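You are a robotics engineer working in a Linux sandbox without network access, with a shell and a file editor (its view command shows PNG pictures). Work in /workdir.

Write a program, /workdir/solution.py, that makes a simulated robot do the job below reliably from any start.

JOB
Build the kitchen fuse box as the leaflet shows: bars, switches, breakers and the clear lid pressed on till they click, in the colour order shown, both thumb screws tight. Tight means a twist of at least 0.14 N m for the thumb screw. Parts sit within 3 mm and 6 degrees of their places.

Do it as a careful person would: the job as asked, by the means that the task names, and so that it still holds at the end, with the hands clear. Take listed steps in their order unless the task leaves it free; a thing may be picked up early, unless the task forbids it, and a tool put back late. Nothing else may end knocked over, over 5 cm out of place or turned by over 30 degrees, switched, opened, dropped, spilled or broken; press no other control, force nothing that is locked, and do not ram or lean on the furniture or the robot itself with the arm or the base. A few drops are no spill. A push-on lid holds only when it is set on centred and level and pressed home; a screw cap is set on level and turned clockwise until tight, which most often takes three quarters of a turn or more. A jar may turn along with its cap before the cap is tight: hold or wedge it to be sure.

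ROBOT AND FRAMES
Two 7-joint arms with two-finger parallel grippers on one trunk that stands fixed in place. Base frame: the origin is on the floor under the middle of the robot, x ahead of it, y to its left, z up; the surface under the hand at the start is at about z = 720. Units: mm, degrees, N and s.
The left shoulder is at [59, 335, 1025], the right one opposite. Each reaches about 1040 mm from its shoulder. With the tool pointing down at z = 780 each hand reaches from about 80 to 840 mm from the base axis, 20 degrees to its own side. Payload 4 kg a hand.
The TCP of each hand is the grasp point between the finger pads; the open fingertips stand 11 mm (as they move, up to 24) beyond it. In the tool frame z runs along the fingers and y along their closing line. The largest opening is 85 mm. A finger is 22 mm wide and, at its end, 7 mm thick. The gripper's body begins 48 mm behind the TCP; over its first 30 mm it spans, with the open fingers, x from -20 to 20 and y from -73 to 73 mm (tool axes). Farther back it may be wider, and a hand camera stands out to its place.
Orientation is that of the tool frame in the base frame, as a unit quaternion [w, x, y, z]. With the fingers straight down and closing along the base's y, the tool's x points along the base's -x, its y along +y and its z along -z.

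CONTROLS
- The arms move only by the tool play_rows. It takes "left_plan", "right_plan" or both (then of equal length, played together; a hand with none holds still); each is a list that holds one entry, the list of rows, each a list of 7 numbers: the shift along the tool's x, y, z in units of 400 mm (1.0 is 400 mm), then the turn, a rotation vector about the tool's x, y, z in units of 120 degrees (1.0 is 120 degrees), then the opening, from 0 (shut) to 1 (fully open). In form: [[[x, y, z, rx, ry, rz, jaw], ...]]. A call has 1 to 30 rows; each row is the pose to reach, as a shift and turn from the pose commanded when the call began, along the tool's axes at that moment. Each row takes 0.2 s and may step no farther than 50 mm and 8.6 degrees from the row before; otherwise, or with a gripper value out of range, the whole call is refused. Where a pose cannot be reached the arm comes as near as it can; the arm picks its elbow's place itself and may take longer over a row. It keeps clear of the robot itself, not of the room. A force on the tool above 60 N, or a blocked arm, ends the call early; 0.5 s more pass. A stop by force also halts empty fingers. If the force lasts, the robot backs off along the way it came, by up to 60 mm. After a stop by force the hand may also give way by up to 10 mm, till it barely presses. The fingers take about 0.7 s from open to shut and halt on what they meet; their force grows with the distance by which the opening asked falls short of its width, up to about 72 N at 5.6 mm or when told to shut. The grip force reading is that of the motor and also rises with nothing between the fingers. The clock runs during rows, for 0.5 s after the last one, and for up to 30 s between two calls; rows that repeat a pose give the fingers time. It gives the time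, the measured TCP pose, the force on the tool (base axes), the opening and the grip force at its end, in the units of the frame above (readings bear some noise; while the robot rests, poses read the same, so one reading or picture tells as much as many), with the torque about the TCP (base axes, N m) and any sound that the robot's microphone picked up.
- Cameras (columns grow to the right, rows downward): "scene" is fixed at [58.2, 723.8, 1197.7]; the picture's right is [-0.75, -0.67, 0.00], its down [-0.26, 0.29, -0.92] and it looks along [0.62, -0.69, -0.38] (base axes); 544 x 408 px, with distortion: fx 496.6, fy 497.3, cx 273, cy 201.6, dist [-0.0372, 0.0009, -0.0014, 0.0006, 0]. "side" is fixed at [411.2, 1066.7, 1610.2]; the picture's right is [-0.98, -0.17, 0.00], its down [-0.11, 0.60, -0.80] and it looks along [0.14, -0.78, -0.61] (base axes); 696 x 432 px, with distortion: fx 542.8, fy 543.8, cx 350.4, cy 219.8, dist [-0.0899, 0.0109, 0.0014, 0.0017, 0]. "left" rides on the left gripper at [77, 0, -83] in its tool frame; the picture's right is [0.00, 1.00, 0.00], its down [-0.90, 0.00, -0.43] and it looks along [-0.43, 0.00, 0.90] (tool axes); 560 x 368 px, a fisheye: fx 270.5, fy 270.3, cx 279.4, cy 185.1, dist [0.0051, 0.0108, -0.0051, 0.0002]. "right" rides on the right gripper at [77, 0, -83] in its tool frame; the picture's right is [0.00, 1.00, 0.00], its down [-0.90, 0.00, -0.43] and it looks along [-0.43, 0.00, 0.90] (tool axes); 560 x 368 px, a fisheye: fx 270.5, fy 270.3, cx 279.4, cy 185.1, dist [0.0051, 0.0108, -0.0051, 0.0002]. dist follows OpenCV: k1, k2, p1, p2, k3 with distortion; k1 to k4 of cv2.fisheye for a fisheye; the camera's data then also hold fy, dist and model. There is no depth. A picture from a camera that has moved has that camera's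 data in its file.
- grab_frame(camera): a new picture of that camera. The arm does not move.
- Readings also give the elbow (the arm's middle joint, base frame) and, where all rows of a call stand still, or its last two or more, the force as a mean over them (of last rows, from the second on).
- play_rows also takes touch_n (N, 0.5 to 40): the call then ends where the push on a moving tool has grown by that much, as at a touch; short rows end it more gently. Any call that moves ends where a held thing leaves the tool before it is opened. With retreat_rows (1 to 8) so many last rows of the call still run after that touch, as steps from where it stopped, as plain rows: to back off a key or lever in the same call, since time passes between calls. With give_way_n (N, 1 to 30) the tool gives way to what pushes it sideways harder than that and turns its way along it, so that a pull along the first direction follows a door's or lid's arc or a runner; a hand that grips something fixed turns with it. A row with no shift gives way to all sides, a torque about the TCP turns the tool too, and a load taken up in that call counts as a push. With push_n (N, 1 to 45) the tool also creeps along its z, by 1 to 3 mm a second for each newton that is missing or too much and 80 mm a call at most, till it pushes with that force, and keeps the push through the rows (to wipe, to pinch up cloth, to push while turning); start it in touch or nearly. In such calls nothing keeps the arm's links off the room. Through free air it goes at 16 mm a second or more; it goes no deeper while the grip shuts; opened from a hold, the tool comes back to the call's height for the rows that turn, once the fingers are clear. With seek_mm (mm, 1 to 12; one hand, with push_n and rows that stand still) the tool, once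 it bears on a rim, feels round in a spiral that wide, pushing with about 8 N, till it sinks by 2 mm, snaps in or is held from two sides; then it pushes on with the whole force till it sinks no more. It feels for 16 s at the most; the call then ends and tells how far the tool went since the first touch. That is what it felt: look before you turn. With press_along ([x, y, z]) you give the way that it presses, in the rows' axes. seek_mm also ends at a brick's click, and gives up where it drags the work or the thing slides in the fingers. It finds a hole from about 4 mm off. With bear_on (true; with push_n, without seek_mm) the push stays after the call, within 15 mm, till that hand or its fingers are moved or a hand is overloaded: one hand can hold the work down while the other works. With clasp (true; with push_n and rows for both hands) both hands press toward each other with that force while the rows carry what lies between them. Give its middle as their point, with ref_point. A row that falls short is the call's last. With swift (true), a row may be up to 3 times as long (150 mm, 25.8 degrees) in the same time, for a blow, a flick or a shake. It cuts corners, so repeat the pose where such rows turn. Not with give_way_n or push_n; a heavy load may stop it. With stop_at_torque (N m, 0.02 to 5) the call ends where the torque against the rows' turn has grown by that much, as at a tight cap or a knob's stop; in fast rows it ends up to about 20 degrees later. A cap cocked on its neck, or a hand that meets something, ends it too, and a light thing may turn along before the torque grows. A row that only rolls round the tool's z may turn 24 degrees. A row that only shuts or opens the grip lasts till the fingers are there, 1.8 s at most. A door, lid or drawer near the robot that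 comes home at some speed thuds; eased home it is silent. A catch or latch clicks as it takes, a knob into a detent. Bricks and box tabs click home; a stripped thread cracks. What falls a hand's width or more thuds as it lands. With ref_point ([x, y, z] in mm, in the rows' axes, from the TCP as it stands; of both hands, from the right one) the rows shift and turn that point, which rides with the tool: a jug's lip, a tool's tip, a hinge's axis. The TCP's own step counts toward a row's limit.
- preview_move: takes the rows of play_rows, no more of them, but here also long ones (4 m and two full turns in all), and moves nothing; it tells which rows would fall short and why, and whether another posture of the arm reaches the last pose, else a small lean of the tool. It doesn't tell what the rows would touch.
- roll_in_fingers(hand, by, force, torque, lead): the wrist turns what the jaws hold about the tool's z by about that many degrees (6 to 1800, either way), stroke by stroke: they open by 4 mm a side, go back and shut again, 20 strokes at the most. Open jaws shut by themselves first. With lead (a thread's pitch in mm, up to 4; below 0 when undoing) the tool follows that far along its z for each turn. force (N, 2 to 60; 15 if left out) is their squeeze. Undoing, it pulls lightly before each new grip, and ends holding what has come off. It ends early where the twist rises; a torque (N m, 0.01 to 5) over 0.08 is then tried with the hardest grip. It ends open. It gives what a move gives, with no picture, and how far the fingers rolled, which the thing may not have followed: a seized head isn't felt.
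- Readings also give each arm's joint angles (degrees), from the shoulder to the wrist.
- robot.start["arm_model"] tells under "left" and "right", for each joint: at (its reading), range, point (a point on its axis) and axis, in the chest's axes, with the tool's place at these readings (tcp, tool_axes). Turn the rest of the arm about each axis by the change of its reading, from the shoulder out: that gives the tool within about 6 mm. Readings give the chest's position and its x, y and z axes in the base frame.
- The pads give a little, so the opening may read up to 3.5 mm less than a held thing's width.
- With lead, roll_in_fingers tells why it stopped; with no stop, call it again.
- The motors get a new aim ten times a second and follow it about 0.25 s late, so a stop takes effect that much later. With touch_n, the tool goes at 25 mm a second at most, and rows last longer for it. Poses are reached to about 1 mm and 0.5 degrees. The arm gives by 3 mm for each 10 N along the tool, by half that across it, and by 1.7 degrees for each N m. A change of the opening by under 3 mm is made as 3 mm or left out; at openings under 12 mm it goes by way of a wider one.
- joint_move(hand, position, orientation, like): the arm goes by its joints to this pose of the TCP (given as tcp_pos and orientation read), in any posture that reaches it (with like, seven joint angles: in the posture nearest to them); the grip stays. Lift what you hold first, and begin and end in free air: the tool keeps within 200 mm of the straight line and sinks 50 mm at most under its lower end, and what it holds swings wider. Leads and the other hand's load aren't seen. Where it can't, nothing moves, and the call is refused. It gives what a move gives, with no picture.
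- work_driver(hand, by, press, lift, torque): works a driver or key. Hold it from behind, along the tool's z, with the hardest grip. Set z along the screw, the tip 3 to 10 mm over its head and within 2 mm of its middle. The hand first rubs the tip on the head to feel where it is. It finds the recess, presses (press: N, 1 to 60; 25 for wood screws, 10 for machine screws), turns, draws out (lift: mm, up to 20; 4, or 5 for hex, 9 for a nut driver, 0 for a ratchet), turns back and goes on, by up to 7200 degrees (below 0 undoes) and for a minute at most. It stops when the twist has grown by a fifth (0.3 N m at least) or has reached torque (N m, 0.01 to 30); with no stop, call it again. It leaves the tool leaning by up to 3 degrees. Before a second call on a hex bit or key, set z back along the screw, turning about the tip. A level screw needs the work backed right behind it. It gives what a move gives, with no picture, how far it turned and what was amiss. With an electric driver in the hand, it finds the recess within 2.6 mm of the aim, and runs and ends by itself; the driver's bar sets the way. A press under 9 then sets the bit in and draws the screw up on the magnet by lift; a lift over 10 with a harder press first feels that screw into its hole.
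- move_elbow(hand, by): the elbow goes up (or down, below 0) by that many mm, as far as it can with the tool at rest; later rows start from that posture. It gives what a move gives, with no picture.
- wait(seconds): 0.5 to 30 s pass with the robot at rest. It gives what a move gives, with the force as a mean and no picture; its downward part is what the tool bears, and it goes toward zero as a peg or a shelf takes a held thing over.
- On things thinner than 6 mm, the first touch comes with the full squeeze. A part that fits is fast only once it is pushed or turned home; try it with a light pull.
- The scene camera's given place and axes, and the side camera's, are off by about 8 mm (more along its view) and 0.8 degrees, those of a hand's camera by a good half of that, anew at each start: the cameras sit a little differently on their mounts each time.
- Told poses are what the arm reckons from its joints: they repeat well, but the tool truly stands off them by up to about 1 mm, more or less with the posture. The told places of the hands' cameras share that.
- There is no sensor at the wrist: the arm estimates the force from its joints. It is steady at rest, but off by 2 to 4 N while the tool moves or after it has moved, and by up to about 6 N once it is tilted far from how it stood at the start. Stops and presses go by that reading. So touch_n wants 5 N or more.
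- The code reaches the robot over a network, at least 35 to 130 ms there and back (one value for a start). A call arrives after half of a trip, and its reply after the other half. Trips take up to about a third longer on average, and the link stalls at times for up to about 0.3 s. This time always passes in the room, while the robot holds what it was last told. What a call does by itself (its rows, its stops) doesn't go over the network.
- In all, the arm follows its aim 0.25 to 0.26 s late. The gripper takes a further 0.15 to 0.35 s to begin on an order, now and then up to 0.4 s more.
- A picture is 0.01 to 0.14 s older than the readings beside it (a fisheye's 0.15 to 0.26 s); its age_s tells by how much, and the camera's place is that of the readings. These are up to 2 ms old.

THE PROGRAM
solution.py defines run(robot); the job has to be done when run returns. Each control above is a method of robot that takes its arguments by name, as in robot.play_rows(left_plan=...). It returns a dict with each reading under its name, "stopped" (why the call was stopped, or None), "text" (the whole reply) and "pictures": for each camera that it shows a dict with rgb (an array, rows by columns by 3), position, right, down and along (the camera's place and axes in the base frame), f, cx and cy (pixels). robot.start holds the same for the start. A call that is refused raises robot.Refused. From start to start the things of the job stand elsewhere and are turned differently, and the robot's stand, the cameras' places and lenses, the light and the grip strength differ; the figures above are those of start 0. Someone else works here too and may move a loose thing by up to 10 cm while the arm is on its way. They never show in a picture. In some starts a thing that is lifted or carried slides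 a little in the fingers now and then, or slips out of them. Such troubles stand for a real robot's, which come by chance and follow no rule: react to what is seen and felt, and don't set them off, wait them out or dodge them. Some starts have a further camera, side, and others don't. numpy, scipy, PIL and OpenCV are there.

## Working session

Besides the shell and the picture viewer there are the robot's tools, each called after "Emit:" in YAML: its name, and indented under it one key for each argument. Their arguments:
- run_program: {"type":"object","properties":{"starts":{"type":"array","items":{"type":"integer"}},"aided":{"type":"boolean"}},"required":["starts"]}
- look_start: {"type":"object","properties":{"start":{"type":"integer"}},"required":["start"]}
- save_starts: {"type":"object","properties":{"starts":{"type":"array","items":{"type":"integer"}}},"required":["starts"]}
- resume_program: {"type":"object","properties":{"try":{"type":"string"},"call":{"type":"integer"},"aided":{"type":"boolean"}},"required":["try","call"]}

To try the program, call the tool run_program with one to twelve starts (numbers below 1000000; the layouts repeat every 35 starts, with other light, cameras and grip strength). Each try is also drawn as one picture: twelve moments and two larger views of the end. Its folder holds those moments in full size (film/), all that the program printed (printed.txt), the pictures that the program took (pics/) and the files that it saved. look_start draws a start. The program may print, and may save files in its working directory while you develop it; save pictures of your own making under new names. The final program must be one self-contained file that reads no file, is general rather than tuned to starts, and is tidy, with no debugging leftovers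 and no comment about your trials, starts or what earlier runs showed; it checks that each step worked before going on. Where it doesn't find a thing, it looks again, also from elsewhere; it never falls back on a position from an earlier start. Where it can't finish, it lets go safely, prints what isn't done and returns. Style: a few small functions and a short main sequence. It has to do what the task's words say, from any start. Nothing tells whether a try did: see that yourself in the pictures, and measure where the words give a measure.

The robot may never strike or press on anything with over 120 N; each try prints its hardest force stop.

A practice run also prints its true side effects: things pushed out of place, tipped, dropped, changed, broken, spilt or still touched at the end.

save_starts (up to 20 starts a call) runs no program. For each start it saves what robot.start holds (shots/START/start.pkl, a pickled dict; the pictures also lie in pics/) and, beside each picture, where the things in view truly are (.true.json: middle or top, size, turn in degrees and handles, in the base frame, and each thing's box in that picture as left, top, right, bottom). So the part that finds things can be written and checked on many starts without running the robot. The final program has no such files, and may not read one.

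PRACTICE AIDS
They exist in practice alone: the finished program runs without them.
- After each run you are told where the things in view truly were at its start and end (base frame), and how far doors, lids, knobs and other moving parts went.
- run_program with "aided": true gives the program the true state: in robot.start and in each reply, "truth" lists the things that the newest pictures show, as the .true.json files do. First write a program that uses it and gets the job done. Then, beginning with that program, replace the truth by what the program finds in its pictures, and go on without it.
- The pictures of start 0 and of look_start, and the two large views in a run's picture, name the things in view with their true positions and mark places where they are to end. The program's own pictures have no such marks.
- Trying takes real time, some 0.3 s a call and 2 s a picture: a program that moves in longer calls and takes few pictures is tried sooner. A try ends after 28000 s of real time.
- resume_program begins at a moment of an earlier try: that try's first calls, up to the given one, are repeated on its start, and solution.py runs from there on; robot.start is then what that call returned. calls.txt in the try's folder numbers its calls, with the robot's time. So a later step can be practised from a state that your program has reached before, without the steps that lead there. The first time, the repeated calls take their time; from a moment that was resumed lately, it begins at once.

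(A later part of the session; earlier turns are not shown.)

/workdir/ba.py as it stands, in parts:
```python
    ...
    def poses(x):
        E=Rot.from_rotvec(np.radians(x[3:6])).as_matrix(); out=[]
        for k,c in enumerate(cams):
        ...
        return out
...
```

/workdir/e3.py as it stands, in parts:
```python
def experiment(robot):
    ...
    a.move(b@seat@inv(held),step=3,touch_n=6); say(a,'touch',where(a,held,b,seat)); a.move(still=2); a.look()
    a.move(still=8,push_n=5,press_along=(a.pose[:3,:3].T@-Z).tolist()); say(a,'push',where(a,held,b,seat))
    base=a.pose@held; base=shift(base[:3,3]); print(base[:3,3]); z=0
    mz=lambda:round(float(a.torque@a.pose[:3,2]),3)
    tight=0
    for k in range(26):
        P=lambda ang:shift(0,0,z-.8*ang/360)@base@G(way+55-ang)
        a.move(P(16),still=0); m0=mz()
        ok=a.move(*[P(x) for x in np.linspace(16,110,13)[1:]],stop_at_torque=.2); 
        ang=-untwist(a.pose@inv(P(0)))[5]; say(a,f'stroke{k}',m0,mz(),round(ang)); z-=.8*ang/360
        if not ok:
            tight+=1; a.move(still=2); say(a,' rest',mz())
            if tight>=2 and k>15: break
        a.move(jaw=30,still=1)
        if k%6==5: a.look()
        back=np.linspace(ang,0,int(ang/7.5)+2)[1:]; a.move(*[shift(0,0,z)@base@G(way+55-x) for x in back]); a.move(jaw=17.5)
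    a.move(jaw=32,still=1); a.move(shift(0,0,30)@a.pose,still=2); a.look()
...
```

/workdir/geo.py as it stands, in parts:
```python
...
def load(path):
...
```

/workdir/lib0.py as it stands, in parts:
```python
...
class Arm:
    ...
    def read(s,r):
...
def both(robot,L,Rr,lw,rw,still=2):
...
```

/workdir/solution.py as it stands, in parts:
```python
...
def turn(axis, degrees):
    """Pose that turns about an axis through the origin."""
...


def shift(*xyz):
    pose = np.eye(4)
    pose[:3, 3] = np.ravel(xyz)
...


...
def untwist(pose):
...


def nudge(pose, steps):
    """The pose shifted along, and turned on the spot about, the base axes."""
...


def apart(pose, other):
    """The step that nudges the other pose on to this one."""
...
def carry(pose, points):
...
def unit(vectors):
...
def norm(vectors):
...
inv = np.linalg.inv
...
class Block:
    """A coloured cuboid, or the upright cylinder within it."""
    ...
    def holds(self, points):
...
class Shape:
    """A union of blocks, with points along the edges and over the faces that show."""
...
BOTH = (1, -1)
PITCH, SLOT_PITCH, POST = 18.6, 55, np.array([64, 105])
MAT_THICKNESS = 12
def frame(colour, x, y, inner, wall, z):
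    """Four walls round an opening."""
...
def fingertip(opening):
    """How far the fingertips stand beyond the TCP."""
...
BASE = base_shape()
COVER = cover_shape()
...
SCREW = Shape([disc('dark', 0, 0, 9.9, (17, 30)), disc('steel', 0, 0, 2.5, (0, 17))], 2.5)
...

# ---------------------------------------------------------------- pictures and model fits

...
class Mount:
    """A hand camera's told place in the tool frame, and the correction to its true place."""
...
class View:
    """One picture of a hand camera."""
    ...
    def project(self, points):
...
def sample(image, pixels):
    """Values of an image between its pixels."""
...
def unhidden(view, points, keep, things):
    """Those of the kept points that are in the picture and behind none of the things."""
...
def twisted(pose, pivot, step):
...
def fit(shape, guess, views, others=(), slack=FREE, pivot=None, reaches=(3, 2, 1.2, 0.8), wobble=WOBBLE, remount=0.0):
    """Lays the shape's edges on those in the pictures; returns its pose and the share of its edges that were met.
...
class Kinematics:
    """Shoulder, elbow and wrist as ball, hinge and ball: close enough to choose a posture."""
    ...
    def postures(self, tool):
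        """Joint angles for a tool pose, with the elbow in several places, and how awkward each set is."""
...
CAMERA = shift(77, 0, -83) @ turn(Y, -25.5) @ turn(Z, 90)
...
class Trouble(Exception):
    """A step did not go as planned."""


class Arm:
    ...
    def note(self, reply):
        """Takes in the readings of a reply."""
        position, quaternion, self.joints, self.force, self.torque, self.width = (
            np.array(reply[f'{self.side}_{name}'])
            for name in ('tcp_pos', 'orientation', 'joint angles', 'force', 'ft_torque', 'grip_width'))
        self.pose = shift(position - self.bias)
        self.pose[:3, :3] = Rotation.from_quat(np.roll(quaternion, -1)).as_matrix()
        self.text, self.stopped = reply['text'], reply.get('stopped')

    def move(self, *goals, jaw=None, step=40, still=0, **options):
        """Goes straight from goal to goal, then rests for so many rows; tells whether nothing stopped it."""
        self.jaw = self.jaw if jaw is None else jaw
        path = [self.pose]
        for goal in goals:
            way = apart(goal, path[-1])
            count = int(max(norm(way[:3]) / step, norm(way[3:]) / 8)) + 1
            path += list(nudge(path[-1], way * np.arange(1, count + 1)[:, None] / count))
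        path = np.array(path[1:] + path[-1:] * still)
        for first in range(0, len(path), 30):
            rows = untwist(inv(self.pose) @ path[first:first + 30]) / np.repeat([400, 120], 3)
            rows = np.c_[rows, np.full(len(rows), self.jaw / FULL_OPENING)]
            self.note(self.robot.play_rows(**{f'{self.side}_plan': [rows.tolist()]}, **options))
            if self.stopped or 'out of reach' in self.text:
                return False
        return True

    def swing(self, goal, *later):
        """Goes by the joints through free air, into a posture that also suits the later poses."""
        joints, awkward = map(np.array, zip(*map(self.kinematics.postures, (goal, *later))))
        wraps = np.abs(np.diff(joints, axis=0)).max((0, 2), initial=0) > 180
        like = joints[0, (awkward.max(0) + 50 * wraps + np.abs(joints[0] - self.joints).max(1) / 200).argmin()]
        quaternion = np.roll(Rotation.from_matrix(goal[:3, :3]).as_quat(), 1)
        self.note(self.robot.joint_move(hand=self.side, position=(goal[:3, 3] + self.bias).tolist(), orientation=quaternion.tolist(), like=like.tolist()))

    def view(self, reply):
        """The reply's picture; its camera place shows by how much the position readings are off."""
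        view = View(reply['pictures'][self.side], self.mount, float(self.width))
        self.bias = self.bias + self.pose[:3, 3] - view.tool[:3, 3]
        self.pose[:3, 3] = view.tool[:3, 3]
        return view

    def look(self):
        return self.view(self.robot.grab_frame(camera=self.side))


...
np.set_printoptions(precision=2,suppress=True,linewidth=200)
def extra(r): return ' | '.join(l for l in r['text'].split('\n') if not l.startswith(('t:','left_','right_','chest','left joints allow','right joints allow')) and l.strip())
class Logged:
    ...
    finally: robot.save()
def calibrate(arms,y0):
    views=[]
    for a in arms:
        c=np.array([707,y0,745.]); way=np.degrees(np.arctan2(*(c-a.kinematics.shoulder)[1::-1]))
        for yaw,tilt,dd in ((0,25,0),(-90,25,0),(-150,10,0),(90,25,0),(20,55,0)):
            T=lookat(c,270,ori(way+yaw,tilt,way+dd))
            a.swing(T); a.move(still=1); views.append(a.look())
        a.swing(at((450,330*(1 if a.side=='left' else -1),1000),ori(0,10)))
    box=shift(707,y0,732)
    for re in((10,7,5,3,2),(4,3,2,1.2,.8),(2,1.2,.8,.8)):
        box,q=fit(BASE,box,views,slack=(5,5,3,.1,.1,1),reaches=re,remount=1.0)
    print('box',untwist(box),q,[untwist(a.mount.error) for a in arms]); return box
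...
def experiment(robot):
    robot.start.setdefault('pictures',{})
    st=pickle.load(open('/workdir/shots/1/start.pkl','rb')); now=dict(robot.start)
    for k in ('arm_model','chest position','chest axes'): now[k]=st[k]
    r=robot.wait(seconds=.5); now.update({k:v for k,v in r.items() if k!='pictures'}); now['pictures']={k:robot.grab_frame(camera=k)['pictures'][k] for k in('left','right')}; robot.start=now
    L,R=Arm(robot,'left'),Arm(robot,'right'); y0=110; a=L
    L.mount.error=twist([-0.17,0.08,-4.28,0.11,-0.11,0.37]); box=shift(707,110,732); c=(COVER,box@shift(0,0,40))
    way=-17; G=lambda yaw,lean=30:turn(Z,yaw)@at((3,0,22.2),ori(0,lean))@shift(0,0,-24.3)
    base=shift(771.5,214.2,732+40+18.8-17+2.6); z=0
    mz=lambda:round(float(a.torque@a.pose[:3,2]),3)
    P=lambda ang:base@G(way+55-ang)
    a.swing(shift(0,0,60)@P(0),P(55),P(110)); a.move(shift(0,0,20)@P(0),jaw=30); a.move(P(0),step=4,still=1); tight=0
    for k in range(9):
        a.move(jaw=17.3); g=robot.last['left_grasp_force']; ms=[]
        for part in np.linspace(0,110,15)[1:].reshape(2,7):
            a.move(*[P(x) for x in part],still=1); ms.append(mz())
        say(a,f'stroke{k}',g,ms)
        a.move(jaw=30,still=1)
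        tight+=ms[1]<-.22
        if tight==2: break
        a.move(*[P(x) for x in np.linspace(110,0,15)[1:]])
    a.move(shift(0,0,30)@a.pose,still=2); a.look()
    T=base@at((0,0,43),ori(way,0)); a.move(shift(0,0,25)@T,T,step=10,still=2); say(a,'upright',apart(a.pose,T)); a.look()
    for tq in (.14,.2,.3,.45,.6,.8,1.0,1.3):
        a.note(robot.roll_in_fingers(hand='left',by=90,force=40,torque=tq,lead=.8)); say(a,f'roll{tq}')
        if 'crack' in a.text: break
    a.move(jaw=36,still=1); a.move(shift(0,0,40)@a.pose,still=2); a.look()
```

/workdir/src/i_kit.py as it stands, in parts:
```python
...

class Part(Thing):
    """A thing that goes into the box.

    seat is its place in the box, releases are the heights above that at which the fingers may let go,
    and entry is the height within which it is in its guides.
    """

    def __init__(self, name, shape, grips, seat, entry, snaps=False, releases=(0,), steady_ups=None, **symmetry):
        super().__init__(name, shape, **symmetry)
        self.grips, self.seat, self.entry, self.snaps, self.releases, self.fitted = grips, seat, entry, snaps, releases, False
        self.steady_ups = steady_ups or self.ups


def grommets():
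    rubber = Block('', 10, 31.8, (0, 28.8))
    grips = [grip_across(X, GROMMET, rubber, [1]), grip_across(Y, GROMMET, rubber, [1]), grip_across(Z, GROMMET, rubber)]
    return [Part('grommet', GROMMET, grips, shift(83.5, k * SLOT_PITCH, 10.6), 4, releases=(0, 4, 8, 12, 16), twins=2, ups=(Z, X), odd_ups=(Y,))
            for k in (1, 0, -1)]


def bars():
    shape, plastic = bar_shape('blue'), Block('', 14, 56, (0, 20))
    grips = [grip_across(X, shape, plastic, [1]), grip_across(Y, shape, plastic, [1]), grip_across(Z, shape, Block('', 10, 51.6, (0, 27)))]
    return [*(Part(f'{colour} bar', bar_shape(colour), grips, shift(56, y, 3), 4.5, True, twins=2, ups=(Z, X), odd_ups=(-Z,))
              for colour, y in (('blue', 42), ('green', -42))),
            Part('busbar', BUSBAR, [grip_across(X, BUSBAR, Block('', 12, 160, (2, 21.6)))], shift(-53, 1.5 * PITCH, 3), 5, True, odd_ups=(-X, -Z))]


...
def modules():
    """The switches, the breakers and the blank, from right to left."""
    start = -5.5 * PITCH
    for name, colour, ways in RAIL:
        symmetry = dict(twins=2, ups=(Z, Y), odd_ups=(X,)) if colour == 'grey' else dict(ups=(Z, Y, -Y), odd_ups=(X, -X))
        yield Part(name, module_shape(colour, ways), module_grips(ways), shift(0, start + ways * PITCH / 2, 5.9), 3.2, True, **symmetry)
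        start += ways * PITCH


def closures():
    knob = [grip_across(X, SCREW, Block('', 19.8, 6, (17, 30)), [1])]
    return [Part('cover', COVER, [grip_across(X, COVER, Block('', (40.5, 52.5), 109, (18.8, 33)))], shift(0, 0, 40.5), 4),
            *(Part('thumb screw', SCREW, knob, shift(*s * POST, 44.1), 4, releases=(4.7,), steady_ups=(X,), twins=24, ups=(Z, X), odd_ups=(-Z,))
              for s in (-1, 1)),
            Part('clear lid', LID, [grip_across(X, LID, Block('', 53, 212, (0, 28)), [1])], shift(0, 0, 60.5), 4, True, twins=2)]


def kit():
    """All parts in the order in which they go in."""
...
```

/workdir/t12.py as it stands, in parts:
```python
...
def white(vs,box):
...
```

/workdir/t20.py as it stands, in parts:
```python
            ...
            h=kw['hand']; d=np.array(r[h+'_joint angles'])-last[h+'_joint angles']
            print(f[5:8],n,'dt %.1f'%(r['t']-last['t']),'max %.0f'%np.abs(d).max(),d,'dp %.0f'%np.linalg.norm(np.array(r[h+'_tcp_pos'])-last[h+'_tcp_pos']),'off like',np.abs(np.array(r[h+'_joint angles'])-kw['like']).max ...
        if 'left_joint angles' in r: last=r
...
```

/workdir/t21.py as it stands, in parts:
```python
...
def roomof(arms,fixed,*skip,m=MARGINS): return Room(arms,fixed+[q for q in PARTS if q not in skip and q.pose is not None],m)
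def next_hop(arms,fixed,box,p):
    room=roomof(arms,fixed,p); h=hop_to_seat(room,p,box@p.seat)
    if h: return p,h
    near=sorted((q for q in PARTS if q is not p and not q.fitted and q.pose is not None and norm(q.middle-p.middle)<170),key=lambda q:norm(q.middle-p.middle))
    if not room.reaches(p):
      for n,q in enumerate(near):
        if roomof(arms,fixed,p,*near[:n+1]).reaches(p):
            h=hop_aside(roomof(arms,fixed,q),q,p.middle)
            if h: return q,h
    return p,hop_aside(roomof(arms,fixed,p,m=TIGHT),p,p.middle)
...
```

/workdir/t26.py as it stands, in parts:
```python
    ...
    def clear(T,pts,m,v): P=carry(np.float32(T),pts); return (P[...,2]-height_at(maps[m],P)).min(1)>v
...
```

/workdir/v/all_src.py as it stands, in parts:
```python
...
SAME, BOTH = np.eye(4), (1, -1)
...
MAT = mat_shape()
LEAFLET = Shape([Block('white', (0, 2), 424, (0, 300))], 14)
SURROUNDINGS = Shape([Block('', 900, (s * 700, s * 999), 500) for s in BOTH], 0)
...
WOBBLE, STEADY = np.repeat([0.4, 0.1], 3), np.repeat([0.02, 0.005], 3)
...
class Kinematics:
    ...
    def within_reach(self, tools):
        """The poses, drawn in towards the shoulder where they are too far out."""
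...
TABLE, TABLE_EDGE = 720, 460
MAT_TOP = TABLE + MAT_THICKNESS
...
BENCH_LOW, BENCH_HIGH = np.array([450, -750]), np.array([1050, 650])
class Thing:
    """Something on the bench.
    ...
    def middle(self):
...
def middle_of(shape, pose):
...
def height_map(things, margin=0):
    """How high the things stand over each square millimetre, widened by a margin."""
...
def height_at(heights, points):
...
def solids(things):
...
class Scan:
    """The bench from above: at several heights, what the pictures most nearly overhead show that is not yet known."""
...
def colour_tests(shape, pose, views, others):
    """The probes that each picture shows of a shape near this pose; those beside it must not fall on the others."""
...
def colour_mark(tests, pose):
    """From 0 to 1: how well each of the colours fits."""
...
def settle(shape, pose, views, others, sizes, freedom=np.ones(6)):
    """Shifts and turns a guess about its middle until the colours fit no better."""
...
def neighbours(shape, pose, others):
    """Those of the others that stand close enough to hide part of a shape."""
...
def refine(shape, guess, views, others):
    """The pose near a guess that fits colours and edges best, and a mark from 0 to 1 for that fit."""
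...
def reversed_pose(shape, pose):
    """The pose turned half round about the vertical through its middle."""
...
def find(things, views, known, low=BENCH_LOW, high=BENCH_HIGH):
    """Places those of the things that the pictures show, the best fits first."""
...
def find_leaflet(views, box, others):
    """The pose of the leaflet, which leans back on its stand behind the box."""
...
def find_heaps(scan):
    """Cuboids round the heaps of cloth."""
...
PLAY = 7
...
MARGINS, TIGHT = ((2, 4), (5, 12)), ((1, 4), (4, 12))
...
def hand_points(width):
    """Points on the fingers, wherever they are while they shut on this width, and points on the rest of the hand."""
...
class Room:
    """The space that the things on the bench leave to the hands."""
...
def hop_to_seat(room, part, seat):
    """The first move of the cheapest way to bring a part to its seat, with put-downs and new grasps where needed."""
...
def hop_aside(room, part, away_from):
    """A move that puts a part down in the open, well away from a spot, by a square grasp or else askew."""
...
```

```bash
cd /workdir; cat > src/e_arm.py <<'E'


# ---------------------------------------------------------------- one arm

FULL_OPENING = 85
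DOWN = turn(X, 180)


class Trouble(Exception):
    """A step did not go as planned."""


class Arm:
    """An arm with its gripper and its camera; load is the part in its fingers and held that part's pose in the tool frame."""

    def __init__(self, robot, side):
        self.robot, self.side, self.kinematics = robot, side, Kinematics(robot.start, side)
        self.parking = shift(self.kinematics.shoulder * (1, 1.35, 1) + 360 * X) @ turn(Y, -10) @ DOWN
        self.bias, self.mount, self.load, self.held, self.grip = np.zeros(3), Mount(), None, SAME, 0
        self.note(robot.start)
        self.jaw = min(self.width, FULL_OPENING)
        self.view(robot.start)

    def note(self, reply):
        """Takes in the readings of a reply."""
        position, quaternion, self.joints, self.width = (
            np.array(reply[f'{self.side}_{name}']) for name in ('tcp_pos', 'orientation', 'joint angles', 'grip_width'))
        self.pose = shift(position - self.bias)
        self.pose[:3, :3] = Rotation.from_quat(np.roll(quaternion, -1)).as_matrix()
        self.text, self.stopped = reply['text'], reply.get('stopped') or ''
        if self.load:
            self.load.clicked |= 'snap' in self.text or 'click' in self.text
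            if self.width < self.grip / 2:
                self.unload().lose('has slipped out of the fingers')

    def unload(self):
        """Takes the load to be no longer held, and to be where the fingers left it."""
        part, self.load = self.load, None
        part.place(self.pose @ self.held)
        return part

    def move(self, *goals, jaw=None, step=40, still=0, **options):
        """Goes straight from goal to goal, then rests for so many rows; tells whether it got there unhindered."""
        self.jaw = self.jaw if jaw is None else min(jaw, FULL_OPENING)
        path = [self.pose]
        for goal in goals:
            way = apart(goal, path[-1])
            count = int(max(norm(way[:3]) / step, norm(way[3:]) / 8)) + 1
            path += list(nudge(path[-1], way * np.arange(1, count + 1)[:, None] / count))
        path = np.array(path[1:] + path[-1:] * still)
        while len(path):
            rows = untwist(inv(self.pose) @ path[:30]) / np.repeat([400, 120], 3)
            rows = np.c_[rows, np.full(len(rows), self.jaw / FULL_OPENING)]
            self.note(self.robot.play_rows(**{f'{self.side}_plan': [rows.tolist()]}, **options))
            if 'left the tool' in self.stopped:
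                path = path[norm(apart(path[:30], self.pose)).argmin():]
            elif self.stopped or 'out of reach' in self.text:
                return False
            else:
                path = path[30:]
        return True

    def posture(self, goal, *later):
        """Joint angles for a pose, with the elbow where it also suits the later poses."""
        joints, awkward = self.kinematics.postures(np.array([goal, *later]))
        wraps = np.abs(np.diff(joints, axis=0)).max((0, 2), initial=0) > 180
        return joints[0, (awkward.max(0) + 50 * wraps + np.abs(joints[0] - self.joints).max(1) / 100).argmin()]

    def swing(self, goal, posture):
        """Goes by the joints through free air."""
        quaternion = np.roll(Rotation.from_matrix(goal[:3, :3]).as_quat(), 1)
        self.note(self.robot.joint_move(hand=self.side, position=(goal[:3, 3] + self.bias).tolist(),
                                        orientation=quaternion.tolist(), like=posture.tolist()))

    def column(self, tool, *heights, along_pads=False):
        """Poses from one height over a tool pose to another, drawn in where they would be out of reach."""
        way = unit(Z - along_pads * tool[2, 1] * tool[:3, 1])
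        count = int(abs(heights[1] - heights[0]) / 39) + 2
        return self.kinematics.within_reach(np.array([shift(way * height) @ tool for height in np.linspace(*heights, count)]))

    def view(self, reply):
        """The reply's picture; its camera place shows by how much the position readings are off."""
        view = View(reply['pictures'][self.side], self.mount, float(self.width))
        self.bias = self.bias + self.pose[:3, 3] - view.tool[:3, 3]
        self.pose[:3, 3] = view.tool[:3, 3]
        return view

    def look(self):
        return self.view(self.robot.grab_frame(camera=self.side))
E
python3 - <<'E'
s=open('/workdir/src/i_kit.py').read()
a=s.index("class Part(Thing):"); b=s.index("def grommets")
s=s[:a]+'''class Part(Thing):
    """A thing that goes into the box.

    seat is its place in the box, releases are the heights above that at which the fingers may let go,
    and entry is the height within which it is in its guides. It comes down a sidestep clear of its neighbour.
    """

    def __init__(self, name, shape, grips, seat, entry, snaps=False, releases=(0,), sidestep=0, steady_ups=None, **symmetry):
        super().__init__(name, shape, **symmetry)
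        self.grips, self.seat, self.entry, self.snaps, self.releases, self.sidestep = grips, seat, entry, snaps, releases, sidestep
        self.steady_ups, self.sure, self.clicked, self.fitted = steady_ups or self.ups, False, False, False

    def lose(self, why):
        """Marks it as to be looked for."""
        self.sure = False
        raise Trouble(f'the {self.name} {why}')

    def offset(self, pose):
        """By how many mm and degrees it is off a pose."""
        ways = apart(middle_of(self.shape, self.pose @ self.twins), middle_of(self.shape, pose))
        return norm(ways[:, :3]).min(), norm(ways[:, 3:]).min()


'''+s[b:]
s=s.replace("10.6), 4, releases","10.6), 20, releases")
s=s.replace("shift(-53, 1.5 * PITCH, 3), 5, True","shift(-53, 1.5 * PITCH, 3), 6.5, True")
s=s.replace("5.9), 3.2, True, **symmetry)","5.9), 3.2, True, sidestep=4, **symmetry)")
s=s.replace("shift(0, 0, 40.5), 4)","shift(0, 0, 40.5), 6)").replace("44.1), 4, releases","44.1), 8.5, releases").replace("60.5), 4, True","60.5), 6, True")
open('/workdir/src/i_kit.py','w').write(s)
E
cat > src/j_world.py <<'E'


# ---------------------------------------------------------------- moving about and keeping track

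OVERVIEW = [(560, 460, 1000), (740, 460, 1040), (740, 280, 1040), (560, 280, 1000), (560, 100, 1000), (740, 100, 1040)]
CALIBRATION = [(25, 0, 0), (25, 90, 0), (55, 20, 0), (25, -90, 0), (10, -150, 0)]
ALL_ROUND = [(0, -120, 18), (0, 0, 12), (0, 120, 18)]
NEAR, ON_THE_LEVEL = (5, 3, 2, 1.2, 0.8), np.array([1, 1, 0, 0, 0, 1])


def slab(name, size, height, pose):
    return Thing(name, Shape([Block('', *size, (0, height))], 0), pose)


def passing_over(arm, heights, tools, gap):
    """The tool poses, raised to a level at which the hand and its load clear the heights, and drawn within reach."""
    widths = [round(arm.grip)] if arm.load else [0, FULL_OPENING - PLAY]
    points = np.vstack([points for width in widths for points in hand_points(width)])
    points = np.r_[points, carry(arm.held, arm.load.shape.edge)] if arm.load else points
    for _ in range(4):
        tools = arm.kinematics.within_reach(tools)
        places = carry(tools, points)
        level = (tools[:, 2, 3] + (height_at(heights, places) + gap - places[..., 2]).max(1)).max()
        tools[:, 2, 3] = np.maximum(tools[:, 2, 3], level)
    return arm.kinematics.within_reach(tools)


def fly(arm, heights, goal, *later):
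    """Brings a hand over everything to the goal, or as near above it as there is room; an empty hand opens there."""
    goal = passing_over(arm, heights, goal[None], 12)[0]
    posture = arm.posture(goal, *later)
    count = int(max(norm((goal - arm.pose)[:3, 3]) / 39, np.abs(posture - arm.joints).max() / 7.5)) + 2
    path = np.linspace(arm.pose, goal, count)
    path[1:-1, :3, :3] = arm.kinematics.orientation(np.linspace(arm.joints, posture, count))[1:-1]
    path = passing_over(arm, heights, path, 22)
    if (rise := path[0, 2, 3] - arm.pose[2, 3]) > 3:
        arm.move(*arm.column(arm.pose, 0, rise)[1:])
    arrived = arm.move(*path[1:])
    if arm.stopped:
        raise Trouble(f'the {arm.side} arm was stopped on its way')
    if not arrived or np.abs(posture - arm.joints).max() > 25:
        arm.move(arm.column(arm.pose, 0, 30)[-1])
        arm.swing(arm.column(path[-1], 0, 30)[-1], posture)
    arm.move(*arm.column(goal, arm.pose[2, 3] - goal[2, 3], 0)[1:], jaw=None if arm.load else FULL_OPENING, still=2)


def laid_flat(shape, pose):
    """The pose, made to lie flat on the mat or the table if it all but does."""
    axis = np.abs(pose[2, :3]).argmax()
    tilt = np.degrees(np.cross(pose[:3, axis] * np.sign(pose[2, axis]), Z))
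    flat = nudge(middle_of(shape, pose), np.r_[0, 0, 0, tilt]) @ shift(-shape.centre)
    flats = [shift(0, 0, floor - carry(flat, shape.corners)[:, 2].min()) @ flat for floor in (MAT_TOP, TABLE)]
    return next((flat for flat in flats if norm(carry(flat, shape.corners) - carry(pose, shape.corners)).max() < 2.5), pose)


def find_box(views):
    """The pose of the box's base, which stands on the mat."""
    scan = Scan(views, [slab('mat', (2000, 2000), MAT_THICKNESS, shift(700, 0, TABLE))], BENCH_LOW, BENCH_HIGH)
    guesses = scan.guesses(Thing('base', BASE), (Z,), 4, False)
    fits = [refine(BASE, pose, views, []) for guess in guesses for pose in (guess, reversed_pose(BASE, guess))]
    return max(fits, key=lambda found: found[1], default=(None, 0))


def upright_at(pose, height):
    """The pose's place and heading, level at this height."""
    return shift(*pose[:2, 3], height) @ turn(Z, np.degrees(np.arctan2(pose[1, 0], pose[0, 0])))


def calibrate(views, box):
    """Corrects the cameras' places and colours by pictures of the box; returns its pose and the share of its edges met."""
    for reaches in ((10, 7, 5, 3, 2), (4, 3, 2, 1.2, 0.8), (2, 1.2, 0.8, 0.8)):
        box, support = fit(BASE, box, views, slack=(5, 5, 3, 0.1, 0.1, 1), reaches=reaches, remount=1)
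    points, samples = carry(box, BASE.face), collections.defaultdict(list)
    for view in views:
        facing = (BASE.face_colour == 'white') & ((unit(view.pose[:3, 3] - points) @ box[:3, :3] * BASE.face_out).sum(1) > 0.5)
        samples[view.mount] += list(sample(view.rgb, view.project(points[unhidden(view, points, facing, [(BASE, box)])])))
    for mount, colours in samples.items():
        mount.white = np.median(colours, 0)
    return upright_at(box, MAT_TOP), support


class Bench:
    """The two arms, and what is known of the things round them."""

    def __init__(self, robot):
        self.arms, self.parts = [Arm(robot, side) for side in ('left', 'right')], kit()
        self.mat, self.base = Thing('mat', MAT), Thing('base', BASE)
        self.scenery = [slab('unseen', (900, 2000), 130, shift(900, 0, TABLE))]

    def things(self, *but):
        but = [*but, *(arm.load for arm in self.arms)]
        return [thing for thing in (self.mat, self.base, *self.scenery, *self.parts) if thing.pose is not None and thing not in but]

    def loose(self):
        return [part for part in self.parts if not part.fitted]

    def room(self, *but, margins=MARGINS):
        return Room(self.arms, self.things(*but), margins)

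    def park(self, *arms):
        for arm in arms:
            if norm((arm.pose - arm.parking)[:3, 3]) > 100:
                fly(arm, height_map(self.things(), 25), arm.parking)

    def travel(self, arm, goal, *later):
        self.park(*(other for other in self.arms if other is not arm))
        fly(arm, height_map(self.things(), 25), goal, *later)

    def overview(self, offset):
        """Pictures of the whole bench from straight above."""
        for (arm, side), place in itertools.product(zip(self.arms, BOTH), OVERVIEW):
            self.travel(arm, shift(np.add(place, offset) * (1, side, 1)) @ DOWN @ turn(Z, 90) @ inv(CAMERA))
            yield arm.look()

    def peer(self, arm, point, distance, angles):
        """Pictures of a spot, with the hand at each of these leans towards the robot, headings and tilts."""
        heading = np.degrees(np.arctan2(*(point - arm.kinematics.shoulder)[1::-1]))
        for lean, yaw, tilt in angles:
            camera = turn(Z, heading) @ turn(Y, -lean) @ turn(Z, yaw) @ turn(Y, tilt) @ DOWN @ CAMERA
            self.travel(arm, shift(point - camera[:3, 3] - distance * camera[:3, 2]) @ camera @ inv(CAMERA))
            yield arm.look()

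    def survey(self):
        """Finds the box, learns the cameras' errors from it, and finds all that lies round it."""
        views = []
        for offset in ((0, 0, 0), (-40, -80, 0), (30, 60, 30)):
            views += self.overview(offset)
            if self.base.pose is None:
                self.meet_box(views)
            if self.base.pose is not None and self.take_stock(views):
                return
        if self.base.pose is None:
            raise Trouble('the box is not to be found')

    def meet_box(self, views):
        box, mark = find_box(views)
        if mark < 0.25:
            return
        close = [view for arm in self.arms[::-1] for view in self.peer(arm, box[:3, 3] + 13 * Z, 270, CALIBRATION)]
        box, support = calibrate(close, upright_at(box, MAT_TOP))
        if support > 0.4:
            self.mat.place(box), self.base.place(box)
            heaps = find_heaps(Scan(views, [self.mat], BENCH_LOW, BENCH_HIGH))
            self.scenery = [Thing('leaflet', LEAFLET, find_leaflet(views, box, solids([self.base]))[0]), Thing('clutter', SURROUNDINGS, box), *heaps]

    def take_stock(self, views):
        """Finds the loose parts anew, the plain blank last; tells whether none is missing."""
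        box, loose = self.base.pose, self.loose()
        for part in loose:
            part.pose = None
        for parts in ([part for part in loose if part.name != 'blank module'], loose):
            find(parts, views, [*self.things(), slab('roof', (170, 250), 40, box)], (450, box[1, 3] - 520), (950, box[1, 3] + 520))
        for part in loose:
            part.sure = part.pose is not None and part.pose[2, 2] > 0.9
            if part.pose is not None:
                part.place(laid_flat(part.shape, part.pose))
        return all(part.pose is not None for part in loose)

    def search(self, part):
        """Looks for a part from all round where it was last known, then farther out, then over the whole bench."""
        if part.pose is not None:
            spot, part.pose = part.middle, None
            spot[2] = min(spot[2], height_at(height_map(self.things()), spot) + 15)
            arm = min(self.arms, key=lambda arm: norm(arm.kinematics.shoulder - spot))
            for distance, reach, angles in ((185, 90, ALL_ROUND), (320, 230, [(10, 110, 0), (25, 0, 0), (10, -110, 0)])):
                find([part], list(self.peer(arm, spot, distance, angles)), self.things(), spot[:2] - reach, spot[:2] + reach)
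                if part.pose is not None:
                    part.place(laid_flat(part.shape, part.pose))
                    part.sure = distance < 200 or part.pose[2, 2] > 0.9
                    return
        self.take_stock(list(self.overview(np.random.default_rng().uniform(-40, 40, 3))))

    def sight(self, part, view, guesses, slack):
        """Corrects a part's pose by one picture, which has to show it near one of the guesses."""
        others = neighbours(part.shape, part.pose, solids(self.things(part, self.mat)))
        guesses = [*guesses, settle(part.shape, guesses[0], [view], others, (4, 2), ON_THE_LEVEL)]
        fits = [fit(part.shape, guess, [view], others, slack, shift(part.middle), NEAR, STEADY) for guess in guesses]
        marks = [abs(support * colour_mark(colour_tests(part.shape, pose, [view], others), pose)) ** 0.5 for pose, support in fits]
        if max(marks) < 0.25:
            part.lose('is not where it was')
        part.place(fits[np.argmax(marks)][0])
        return marks

    def box_in(self, view, *hiding):
        """The box's pose as one picture shows it; where the mat has slid, what is on it is taken to have gone along."""
        cover = next((part for part in self.parts if part.shape is COVER and part.fitted), None)
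        mark, seat = (cover, cover.seat) if cover else (self.base, SAME)
        others = [*neighbours(mark.shape, mark.pose, solids(self.things(mark, self.mat, self.base))), *hiding]
        fits = [fit(mark.shape, mark.pose, [view], others, slack, None, reaches, STEADY)
                for slack, reaches in (((1.5, 1.5, 1, 0.15, 0.15, 0.2), NEAR), ((8, 8, 1, 0.15, 0.15, 2), (16, 11, 8, *NEAR)))]
        pose, support = fits[fits[1][1] > fits[0][1] + 0.05]
        if support < 0.2:
            raise Trouble('the box is not to be seen')
        slide = upright_at(pose, mark.pose[2, 3]) @ inv(upright_at(mark.pose, mark.pose[2, 3]))
        if norm(carry(slide @ mark.pose, BASE.corners) - carry(mark.pose, BASE.corners)).max() > 2:
            for thing in self.things(*self.scenery):
                thing.place(slide @ thing.pose)
        return pose @ inv(seat)
E
cat > src/k_skills.py <<'E'


# ---------------------------------------------------------------- handling parts

HOVER = 32
TAPS = [0 * X, *(radius * turn(Z, angle)[:3, 0] for radius, step in ((0.9, 90), (1.8, 45)) for angle in range(0, 360, step))]
SLIDES = np.array([(x, 0, z, 0, pitch, 0) for x, z, pitch in itertools.product((0, 4, -4), (0, 4, -4), (0, 6, -6))])
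THREAD_PITCH, TIGHT_TWIST, STROKE = 0.8, 0.3, 8


def need_room(bench, arm, part, tool, width):
    if np.isinf(Room([arm], bench.things(part), TIGHT).costs(tool, round(width), 0)).all():
        raise Trouble(f'the hand has no room with the {part.name}')


def lower(arm, tool, height=0, **options):
    """Feels its way down to a height over a tool pose; returns how far short of that it met something."""
    column = arm.column(tool, arm.pose[2, 3] - tool[2, 3], height, along_pads=not arm.load)
    arm.move(column[0], still=1, **options)
    arm.move(*column[1:], step=5, touch_n=8)
    return arm.pose[2, 3] - column[-1, 2, 3]


def withdraw(arm):
    arm.move(*arm.column(arm.pose, 0, 30, along_pads=True)[1:], step=10)


def pick(bench, part, hop):
    """Grasps a part where the hand's camera shows it, and lifts it."""
    arm, grasp = hop.arm, inv(part.pose) @ hop.start @ hop.grasp
    bench.travel(arm, shift(0, 0, 45) @ part.pose @ grasp)
    bench.sight(part, arm.look(), [part.pose], (3, 3, 0.7, 0.3, 0.3, 3))
    tool = part.pose @ grasp
    need_room(bench, arm, part, tool, hop.width)
    if lower(arm, tool, jaw=hop.width + PLAY) > 3:
        withdraw(arm)
        part.lose('is not free for the fingers')
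    miss = (inv(tool) @ arm.pose)[:3, 3]
    arm.move(jaw=0, still=1)
    if not 0.65 * hop.width < arm.width < hop.width + 3:
        arm.move(jaw=hop.width + PLAY, still=1)
        withdraw(arm)
        part.lose('was not grasped as planned')
    arm.load, arm.held, arm.grip, part.clicked = part, shift(-miss * (1, 0, 1)) @ inv(hop.grasp), float(arm.width), False
    withdraw(arm)


def let_go(arm):
    arm.unload()
    arm.move(jaw=arm.grip + PLAY, still=1)
    withdraw(arm)


def look_at_load(arm):
    """Takes a picture and corrects by it how the load sits in the fingers, where it may have slid."""
    view, shape = arm.look(), arm.load.shape
    pads, start = view.tool @ shift(0, 0, fingertip(arm.grip) - 10), view.tool @ arm.held
    for _ in range(4):
        fits = [fit(shape, twisted(start, pads, slide), [view], (), (1, 0.7, 1, 0.5, 1, 0.5), pads, wobble=STEADY) for slide in SLIDES]
        marks = [support * colour_mark(colour_tests(shape, pose, [view], ()), pose) for pose, support in fits]
        best = np.argmax(marks) if max(marks) > 1.15 * marks[0] else 0
        start = fits[best][0]
        if best == 0:
            break
    arm.held = inv(view.tool) @ start
    return view


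def put_down(bench, arm, target):
    """Sets the load down on the bench."""
    bench.travel(arm, shift(0, 0, HOVER) @ target @ inv(arm.held))
    look_at_load(arm)
    need_room(bench, arm, arm.load, target @ inv(arm.held), arm.grip)
    if lower(arm, target @ inv(arm.held)) > 8:
        raise Trouble(f'something is in the way of the {arm.load.name}')
    part = arm.load
    let_go(arm)
    part.place(laid_flat(part.shape, part.pose))


def set_aside(bench, arm):
    """Puts the load down somewhere else, in whatever way the grasp allows."""
    part, room = arm.load, Room([arm], bench.things())
    rests = np.array([rest @ twin for on_table in (False, True) for rest in room.rests(part, on_table) for twin in part.twins]).reshape(-1, 4, 4)
    costs = room.costs(rests @ inv(arm.held), round(arm.grip))[0] + 3 * (norm((rests - arm.pose @ arm.held)[:, :2, 3]) < 60) + 3 * (rests[:, 0, 3] < 520)
    if not np.isfinite(costs).any():
        raise Trouble(f'there is no place for the {part.name}')
    put_down(bench, arm, rests[costs.argmin()])
    part.sure = False


def aim(bench, arm, seat):
    """The tool pose that brings the load on to its seat, by one picture of both."""
    view = look_at_load(arm)
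    return bench.box_in(view, (arm.load.shape, view.tool @ arm.held)) @ seat @ inv(arm.held)


def feel_in(arm, tool, release):
    """Lowers the load on to its seat, tapping round the aim until it is in its guides."""
    height = HOVER
    for tap in TAPS:
        arm.move(shift(0, 0, height - arm.pose[2, 3] + tool[2, 3]) @ arm.pose, shift(tap + height * Z) @ tool)
        arm.move(shift(tap + (release - 1) * Z) @ tool, step=3, touch_n=6)
        height = arm.pose[2, 3] - tool[2, 3] + 2
        if height - 2 < arm.load.entry:
            return
    raise Trouble(f'the {arm.load.name} does not go in')


def press_home(arm):
    """Presses the load down, harder each time, until it clicks; the push leans back as the arm's own leans out."""
    way = unit(0.2 * unit((arm.kinematics.shoulder - arm.pose[:3, 3]) * (1, 1, 0)) - Z)
    for force in (25, 35, 45, 45):
        if not arm.load.clicked:
            arm.move(still=8, push_n=force, press_along=(way @ arm.pose[:3, :3]).tolist())


def insert(bench, arm, target):
    """Puts the load in its place in the box and lets go."""
    part, seat = arm.load, inv(bench.base.pose) @ target
    release, seat[2, 3] = seat[2, 3] - part.seat[2, 3], part.seat[2, 3]
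    bench.travel(arm, shift(0, part.sidestep, HOVER) @ bench.base.pose @ seat @ inv(arm.held))
    tool = aim(bench, arm, seat)
    need_room(bench, arm, part, shift(0, 0, release + 2) @ tool, arm.grip)
    lower(arm, shift(0, part.sidestep, 0) @ tool, HOVER)
    arm.move(still=2)
    feel_in(arm, aim(bench, arm, seat), release)
    if part.snaps:
        press_home(arm)
    let_go(arm)
    check(bench, arm, part)


def check(bench, arm, part):
    """Looks at a part that has just been put in."""
    bench.travel(arm, arm.pose)
    view = arm.look()
    box = bench.box_in(view)
    bench.sight(part, view, [box @ part.seat, part.pose], (1.5, 1.5, 2, 2, 2, 2))
    part.place(bench.base.pose @ inv(box) @ part.pose)


def tighten(bench, screw):
    """Turns a screw that stands in its hole down, stroke by stroke, until it resists twice running."""
    grip, count = screw.grips[0], len(screw.twins)
    costs = bench.room(screw).holds(screw, [grip], bench.base.pose @ screw.seat, 40)
    costs = np.max([np.roll(costs, k, 1) for k in range(STROKE)], 0) + grip.costs
    if not np.isfinite(costs).any():
        raise Trouble('there is no room to turn the screw')
    arm, twin, grasp = np.unravel_index(costs.argmin(), costs.shape)
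    arm, angles = bench.arms[arm], (twin - np.linspace(0, STROKE - 1, 2 * STROKE - 1)) * 360 / count
    stroke = np.array([screw.seat @ turn(Z, angle) @ grip.tools[grasp] for angle in angles])
    bench.travel(arm, shift(0, 0, 45) @ bench.base.pose @ stroke[0], *bench.base.pose @ stroke[::2])
    stroke, height, stalls = bench.box_in(arm.look()) @ stroke, screw.releases[0], 0
    if lower(arm, stroke[0], height, jaw=grip.width + PLAY + 2) > 3:
        screw.lose('is not free for the fingers')
    for _ in range(30):
        arm.move(jaw=grip.width - 2.5, still=1)
        if arm.width < grip.width - 2:
            break
        arm.move(*(shift(0, 0, height - k / 30) @ tool for k, tool in enumerate(stroke) if k), stop_at_torque=TIGHT_TWIST)
        done = norm(apart(stroke, arm.pose)[:, 3:]).argmin()
        stalls = stalls + 1 if 'torque' in arm.stopped and done < 6 else 0
        arm.move(jaw=grip.width + PLAY + 2, still=1)
        if stalls == 2:
            break
        height = max(height - THREAD_PITCH * (angles[0] - angles[done]) / 360, 0)
        arm.move(*shift(0, 0, height) @ stroke[:max(done, 1)][::-1])
    withdraw(arm)
    check(bench, arm, screw)
    screw.clicked = stalls == 2
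E
cat > src/l_main.py <<'E'


# ---------------------------------------------------------------- the job

def next_hop(bench, part):
    """Which part to move next for this one's sake, and how: itself, or one that is or will be in the way."""
    box, room = bench.base.pose, bench.room(part)
    others = sorted((other for other in bench.loose() if other is not part and other.pose is not None), key=lambda other: norm(other.middle - part.middle))
    for other in others if part.shape is COVER else ():
        x, y, _ = carry(inv(box), other.middle[None])[0]
        if x > BASE.high[0] and abs(y) < BASE.high[1] + 40 and (hop := hop_aside(bench.room(other, margins=TIGHT), other, box[:3, 3])):
            return other, hop
    if hop := hop_to_seat(room, part, box @ part.seat):
        return part, hop
    near = [] if room.reaches(part) else [other for other in others if norm(other.middle - part.middle) < 170]
    for count, other in enumerate(near, 1):
        if bench.room(part, *near[:count]).reaches(part) and (hop := hop_aside(bench.room(other), other, part.middle)):
            return other, hop
    if hop := hop_aside(bench.room(part, margins=TIGHT), part, part.middle):
        return part, hop
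    part.lose('cannot be grasped')


def advance(bench, part):
    """Takes the next step towards fitting a part."""
    for arm in bench.arms:
        if arm.load:
            return set_aside(bench, arm)
    if not part.sure:
        return bench.search(part)
    seat = bench.base.pose @ part.seat
    distance, angle = part.offset(seat)
    if distance < 2.5 and angle < 6 and (part.clicked or not (part.snaps or part.shape is SCREW)):
        part.fitted = True
        return part.place(part.pose if part.shape is COVER else seat)
    if part.shape is SCREW and distance < part.entry and angle < 15:
        return tighten(bench, part)
    mover, hop = next_hop(bench, part)
    if not mover.sure:
        return bench.search(mover)
    pick(bench, mover, hop)
    (insert if norm((hop.target - seat)[:2, 3]) < 1 else put_down)(bench, hop.arm, hop.target)


def attempt(robot, step, *arguments):
    """Takes a step; what goes wrong is told, and left to the next step to put right."""
    try:
        step(*arguments)
    except (Trouble, robot.Refused) as trouble:
        print(f'Trouble: {trouble}')


def run(robot):
    bench = Bench(robot)
    for _ in range(2):
        if bench.base.pose is None:
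            attempt(robot, bench.survey)
    for part in bench.parts if bench.base.pose is not None else ():
        for _ in range(20):
            if not part.fitted:
                attempt(robot, advance, bench, part)
        if not part.fitted:
            break
    for arm in bench.arms:
        if arm.load:
            attempt(robot, set_aside, bench, arm)
        attempt(robot, bench.park, arm)
    print('Not done: ' + ', '.join(part.name for part in bench.loose()) if bench.loose() else 'The fuse box is built.')
E
cat > tail.py <<'E'


# ================= development tail (never part of the final program)
import pickle, time, os, traceback
np.set_printoptions(precision=1, suppress=True, linewidth=220)
OPT = {}
#OPTS
class Logged:
    def __init__(s, robot):
        s.robot=robot; s.start=robot.start; s.Refused=robot.Refused; s.log=[]; s.n=0; s.t=0; s.pics=0; s.truth={}
    def __getattr__(s, name):
        f=getattr(s.robot,name)
        def call(**kw):
            s.n+=1; r=f(**kw); s.t=r.get('t',s.t); s.last=r
            for t in r.get('truth',()) if name=='grab_frame' else (): pass
            s.log.append((s.n,name,kw,{k:v for k,v in r.items() if k!='pictures'}))
            e=' | '.join(l for l in r['text'].split('\n') if l.strip() and not l.startswith(('t:','left_','right_','chest','left joints allow','right joints allow','taken','stops so far')))
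            if name!='grab_frame':
                side='left' if 'left_plan' in kw or kw.get('hand')=='left' else 'right'
                if e or name=='joint_move' or 'push_n' in kw or 'stop_at_torque' in kw:
                    say('   .',name[:5],{k:v for k,v in kw.items() if k in('push_n','touch_n')},np.array(r[side+'_tcp_pos']),'F',np.array(r[side+'_force']),'M',r[side+'_ft_torque'],e.split('; the commanded')[0].replace('the force on the tool changed by as much as was asked','touch')[:170])
            else: s.pics+=1
            return r
        return call
LOG=[]; DATA=[]; R=None; T0=time.time()
def say(*a):
    line=f'[{R.n} t{R.t:.0f} r{time.time()-T0:.0f}] '+' '.join(map(str,a)); LOG.append(line)
    with open('dev.txt','a') as f: f.write(line+'\n')
def vdat(v): return dict(n=getattr(v,'n',None),error=v.mount.error.copy(),white=v.mount.white.copy(),opening=v.opening,told=v.told)
def wrap(owner,name,before=None,after=None):
    f=owner[name] if isinstance(owner,dict) else getattr(owner,name)
    def g(*a,**k):
        c=before(*a,**k) if before else None; r=f(*a,**k)
        if after: after(c,r,*a,**k)
        return r
    if isinstance(owner,dict): owner[name]=g
    else: setattr(owner,name,g)
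G=globals(); lean=lambda T:round(float(np.degrees(np.arccos(np.clip(-T[2,2],-1,1)))))
def pz(p): return 'None' if p.pose is None else f'{p.middle} up{p.pose[2,:3]} yaw{np.degrees(np.arctan2(p.pose[1,1],p.pose[0,1])):.0f}'
def true_of(p):
    ts=[t for t in R.last.get('truth',()) if 'centre' in t]
    if not ts or p.pose is None: return ''
    t=min(ts,key=lambda t:norm(np.array(t['centre'])-p.middle)); return f"TRUE {t['name']} {np.array(t['centre'])-p.middle} yaw{t.get('yaw')} tilt{t.get('tilt')}"
def snap(b): return dict(parts=[(p.pose,p.sure,p.clicked,p.fitted) for p in b.parts],box=b.base.pose,scenery=[(t.name,[(x.mid,x.half) for x in t.shape.blocks],t.pose) for t in b.scenery],arms=[dict(error=a.mount.error,white=a.mount.white,bias=a.bias,held=a.held,grip=a.grip,jaw=a.jaw,load=b.parts.index(a.load) if a.load else None) for a in b.arms])
def restore(b,s):
    for p,(pose,p.sure,p.clicked,p.fitted) in zip(b.parts,s['parts']):
        if pose is not None: p.place(pose)
    b.mat.place(s['box']); b.base.place(s['box'])
    b.scenery=[Thing(n,LEAFLET if n=='leaflet' else Shape([Block('',*zip(m-h,m+h)) for m,h in bl],0),pose) for n,bl,pose in s['scenery']]
    for a,d in zip(b.arms,s['arms']):
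        a.mount.error,a.mount.white,a.held,a.grip,a.jaw=d['error'],d['white'],d['held'],d['grip'],d['jaw']; a.load=None if d['load'] is None else b.parts[d['load']]
LASTFIT=[]
wrap(G,'fit',after=lambda c,r,*a,**k:LASTFIT.append(r[1]))
def _look(c,r,a): r.n=R.n; DATA.append(('look',R.n,a.side,vdat(r),R.last.get('truth')))
wrap(Arm,'look',after=_look)
def _adv(b,p): DATA.append(('state',R.n,b.parts.index(p),snap(b))); pickle.dump((R.log,DATA),open('log.pkl','wb'))
wrap(G,'advance',before=_adv,after=lambda c,r,b,p:p.fitted and say('FITTED',p.name))
wrap(G,'next_hop',after=lambda c,r,b,p:say('HOP',r[0].name,pz(r[0]),r[1].arm.side,f'w{r[1].width:.0f} lean {lean(r[1].start@r[1].grasp)}>{lean(r[1].target@r[1].grasp)} cost {r[1].cost:.1f} to',middle_of(r[0].shape,r[1].target)[:3,3],'up',r[1].target[2,:3]))
wrap(G,'calibrate',after=lambda c,r,v,b:say('calibrated',untwist(r[0]),round(r[1],2),[(untwist(m.error),m.white) for m in {x.mount for x in v}]))
wrap(G,'find_box',after=lambda c,r,v:say('box',untwist(r[0]),round(r[1],2)))
wrap(Bench,'take_stock',after=lambda c,r,b,v:say('stock',r,[(t.name,t.middle) for t in b.scenery],''.join(f"\n      {p.name} {pz(p)} {getattr(p,'mark',0):.2f}" for p in b.loose())))
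wrap(Bench,'search',before=lambda b,p:(say('search',p.name,pz(p)),DATA.append(('search',R.n,b.parts.index(p),snap(b)))),after=lambda c,r,b,p:say('  found',pz(p),f"{getattr(p,'mark',0):.2f}",true_of(p)))
def _s0(b,p,v,g,s): DATA.append(('sight',v.n,b.parts.index(p),snap(b),g,s)); return middle_of(p.shape,g[0])
wrap(Bench,'sight',before=_s0,after=lambda c,r,b,p,v,g,s:say('  sight',p.name,apart(middle_of(p.shape,p.pose),c),np.round(r,2).tolist(),true_of(p)))
def _b0(b,v,*h): LASTFIT.clear(); DATA.append(('box',v.n,snap(b))); return b.base.pose
wrap(Bench,'box_in',before=_b0,after=lambda c,r,b,v,*h:say('  box',np.round(apart(r,c),2).tolist(),np.round(LASTFIT,2).tolist()))
def _l0(a): LASTFIT.clear(); return a.held
def _l1(c,r,a):
    DATA.append(('load',r.n,a.load.name,c,a.held,a.grip)); p=Thing('',a.load.shape,r.tool@a.held); m=shift(a.load.shape.centre)
    say('  load',apart(a.held@m,c@m),f'first {LASTFIT[0]:.2f} best {max(LASTFIT):.2f} n{len(LASTFIT)} w{a.width}',true_of(p))
wrap(G,'look_at_load',before=_l0,after=_l1)
wrap(G,'lower',after=lambda c,r,a,*x,**k:r>1 and say('  lower short',round(r,1)))
wrap(G,'feel_in',after=lambda c,r,a,tool,rel:(say('  in at',apart(a.pose,tool),'release',round(rel,1)),setattr(a,'aimed',tool)))
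wrap(G,'press_home',after=lambda c,r,a:say('  pressed',apart(a.pose,a.aimed),a.load.clicked))
wrap(G,'check',after=lambda c,r,b,a,p:say('  check',np.round(p.offset(b.base.pose@p.seat),1)))
wrap(G,'fly',after=lambda c,r,a,*x:OPT.get('fly') and say('  fly',a.side,a.pose[:3,3],a.joints.round()))
_print=print
def print(*a): _print(*a); say(*a)
_run=run
def run(robot):
    global R
    R=Logged(robot)
    if 'resume' in OPT:
        log,data=pickle.load(open(f"/workdir/runs/{OPT['resume'][0]}/log.pkl",'rb')); first=pickle.load(open(f"/workdir/runs/{OPT['resume'][0]}/start.pkl",'rb'))
        now=dict(first); now.update({k:v for k,v in robot.wait(seconds=.5).items() if k!='pictures'}); now['pictures']={k:robot.grab_frame(camera=k)['pictures'][k] for k in('left','right')}; R.start=now
        state=[d for d in data if d[0]=='state' and d[1]==OPT['resume'][1]][-1][3]; Bench.survey=lambda b:restore(b,state)
    pickle.dump({k:v for k,v in R.start.items() if k!='pictures'},open('start.pkl','wb'))
    if 'only' in OPT:
        adv=G['advance']
        def advance(b,p):
            if b.parts.index(p) in OPT['only']: return adv(b,p)
            p.fitted=True
        G['advance']=advance
    try: _run(R)
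    except Exception: print(traceback.format_exc())
    finally: pickle.dump((R.log,DATA),open('log.pkl','wb')); _print('calls',R.n,'pics',R.pics,'t',R.t,'real',round(time.time()-T0),'cpu',round(time.process_time()))
E
cat > mk.sh <<'E'
#!/bin/bash
# mk.sh 'OPT.update(...)' -> solution.py with dev tail ; mk.sh final -> plain
cd /workdir
if [ "$1" = final ]; then cat src/*.py > solution.py; else (cat src/*.py; sed "s|^#OPTS|$1|" tail.py) > solution.py; fi
python3 -c "import ast;ast.parse(open('/workdir/solution.py').read())" && wc -l solution.py
E
chmod +x mk.sh; ./mk.sh "OPT.update(fly=1,only=range(8))"; python3 -m pyflakes solution.py 2>/dev/null | head
```

```text
1680 solution.py
```

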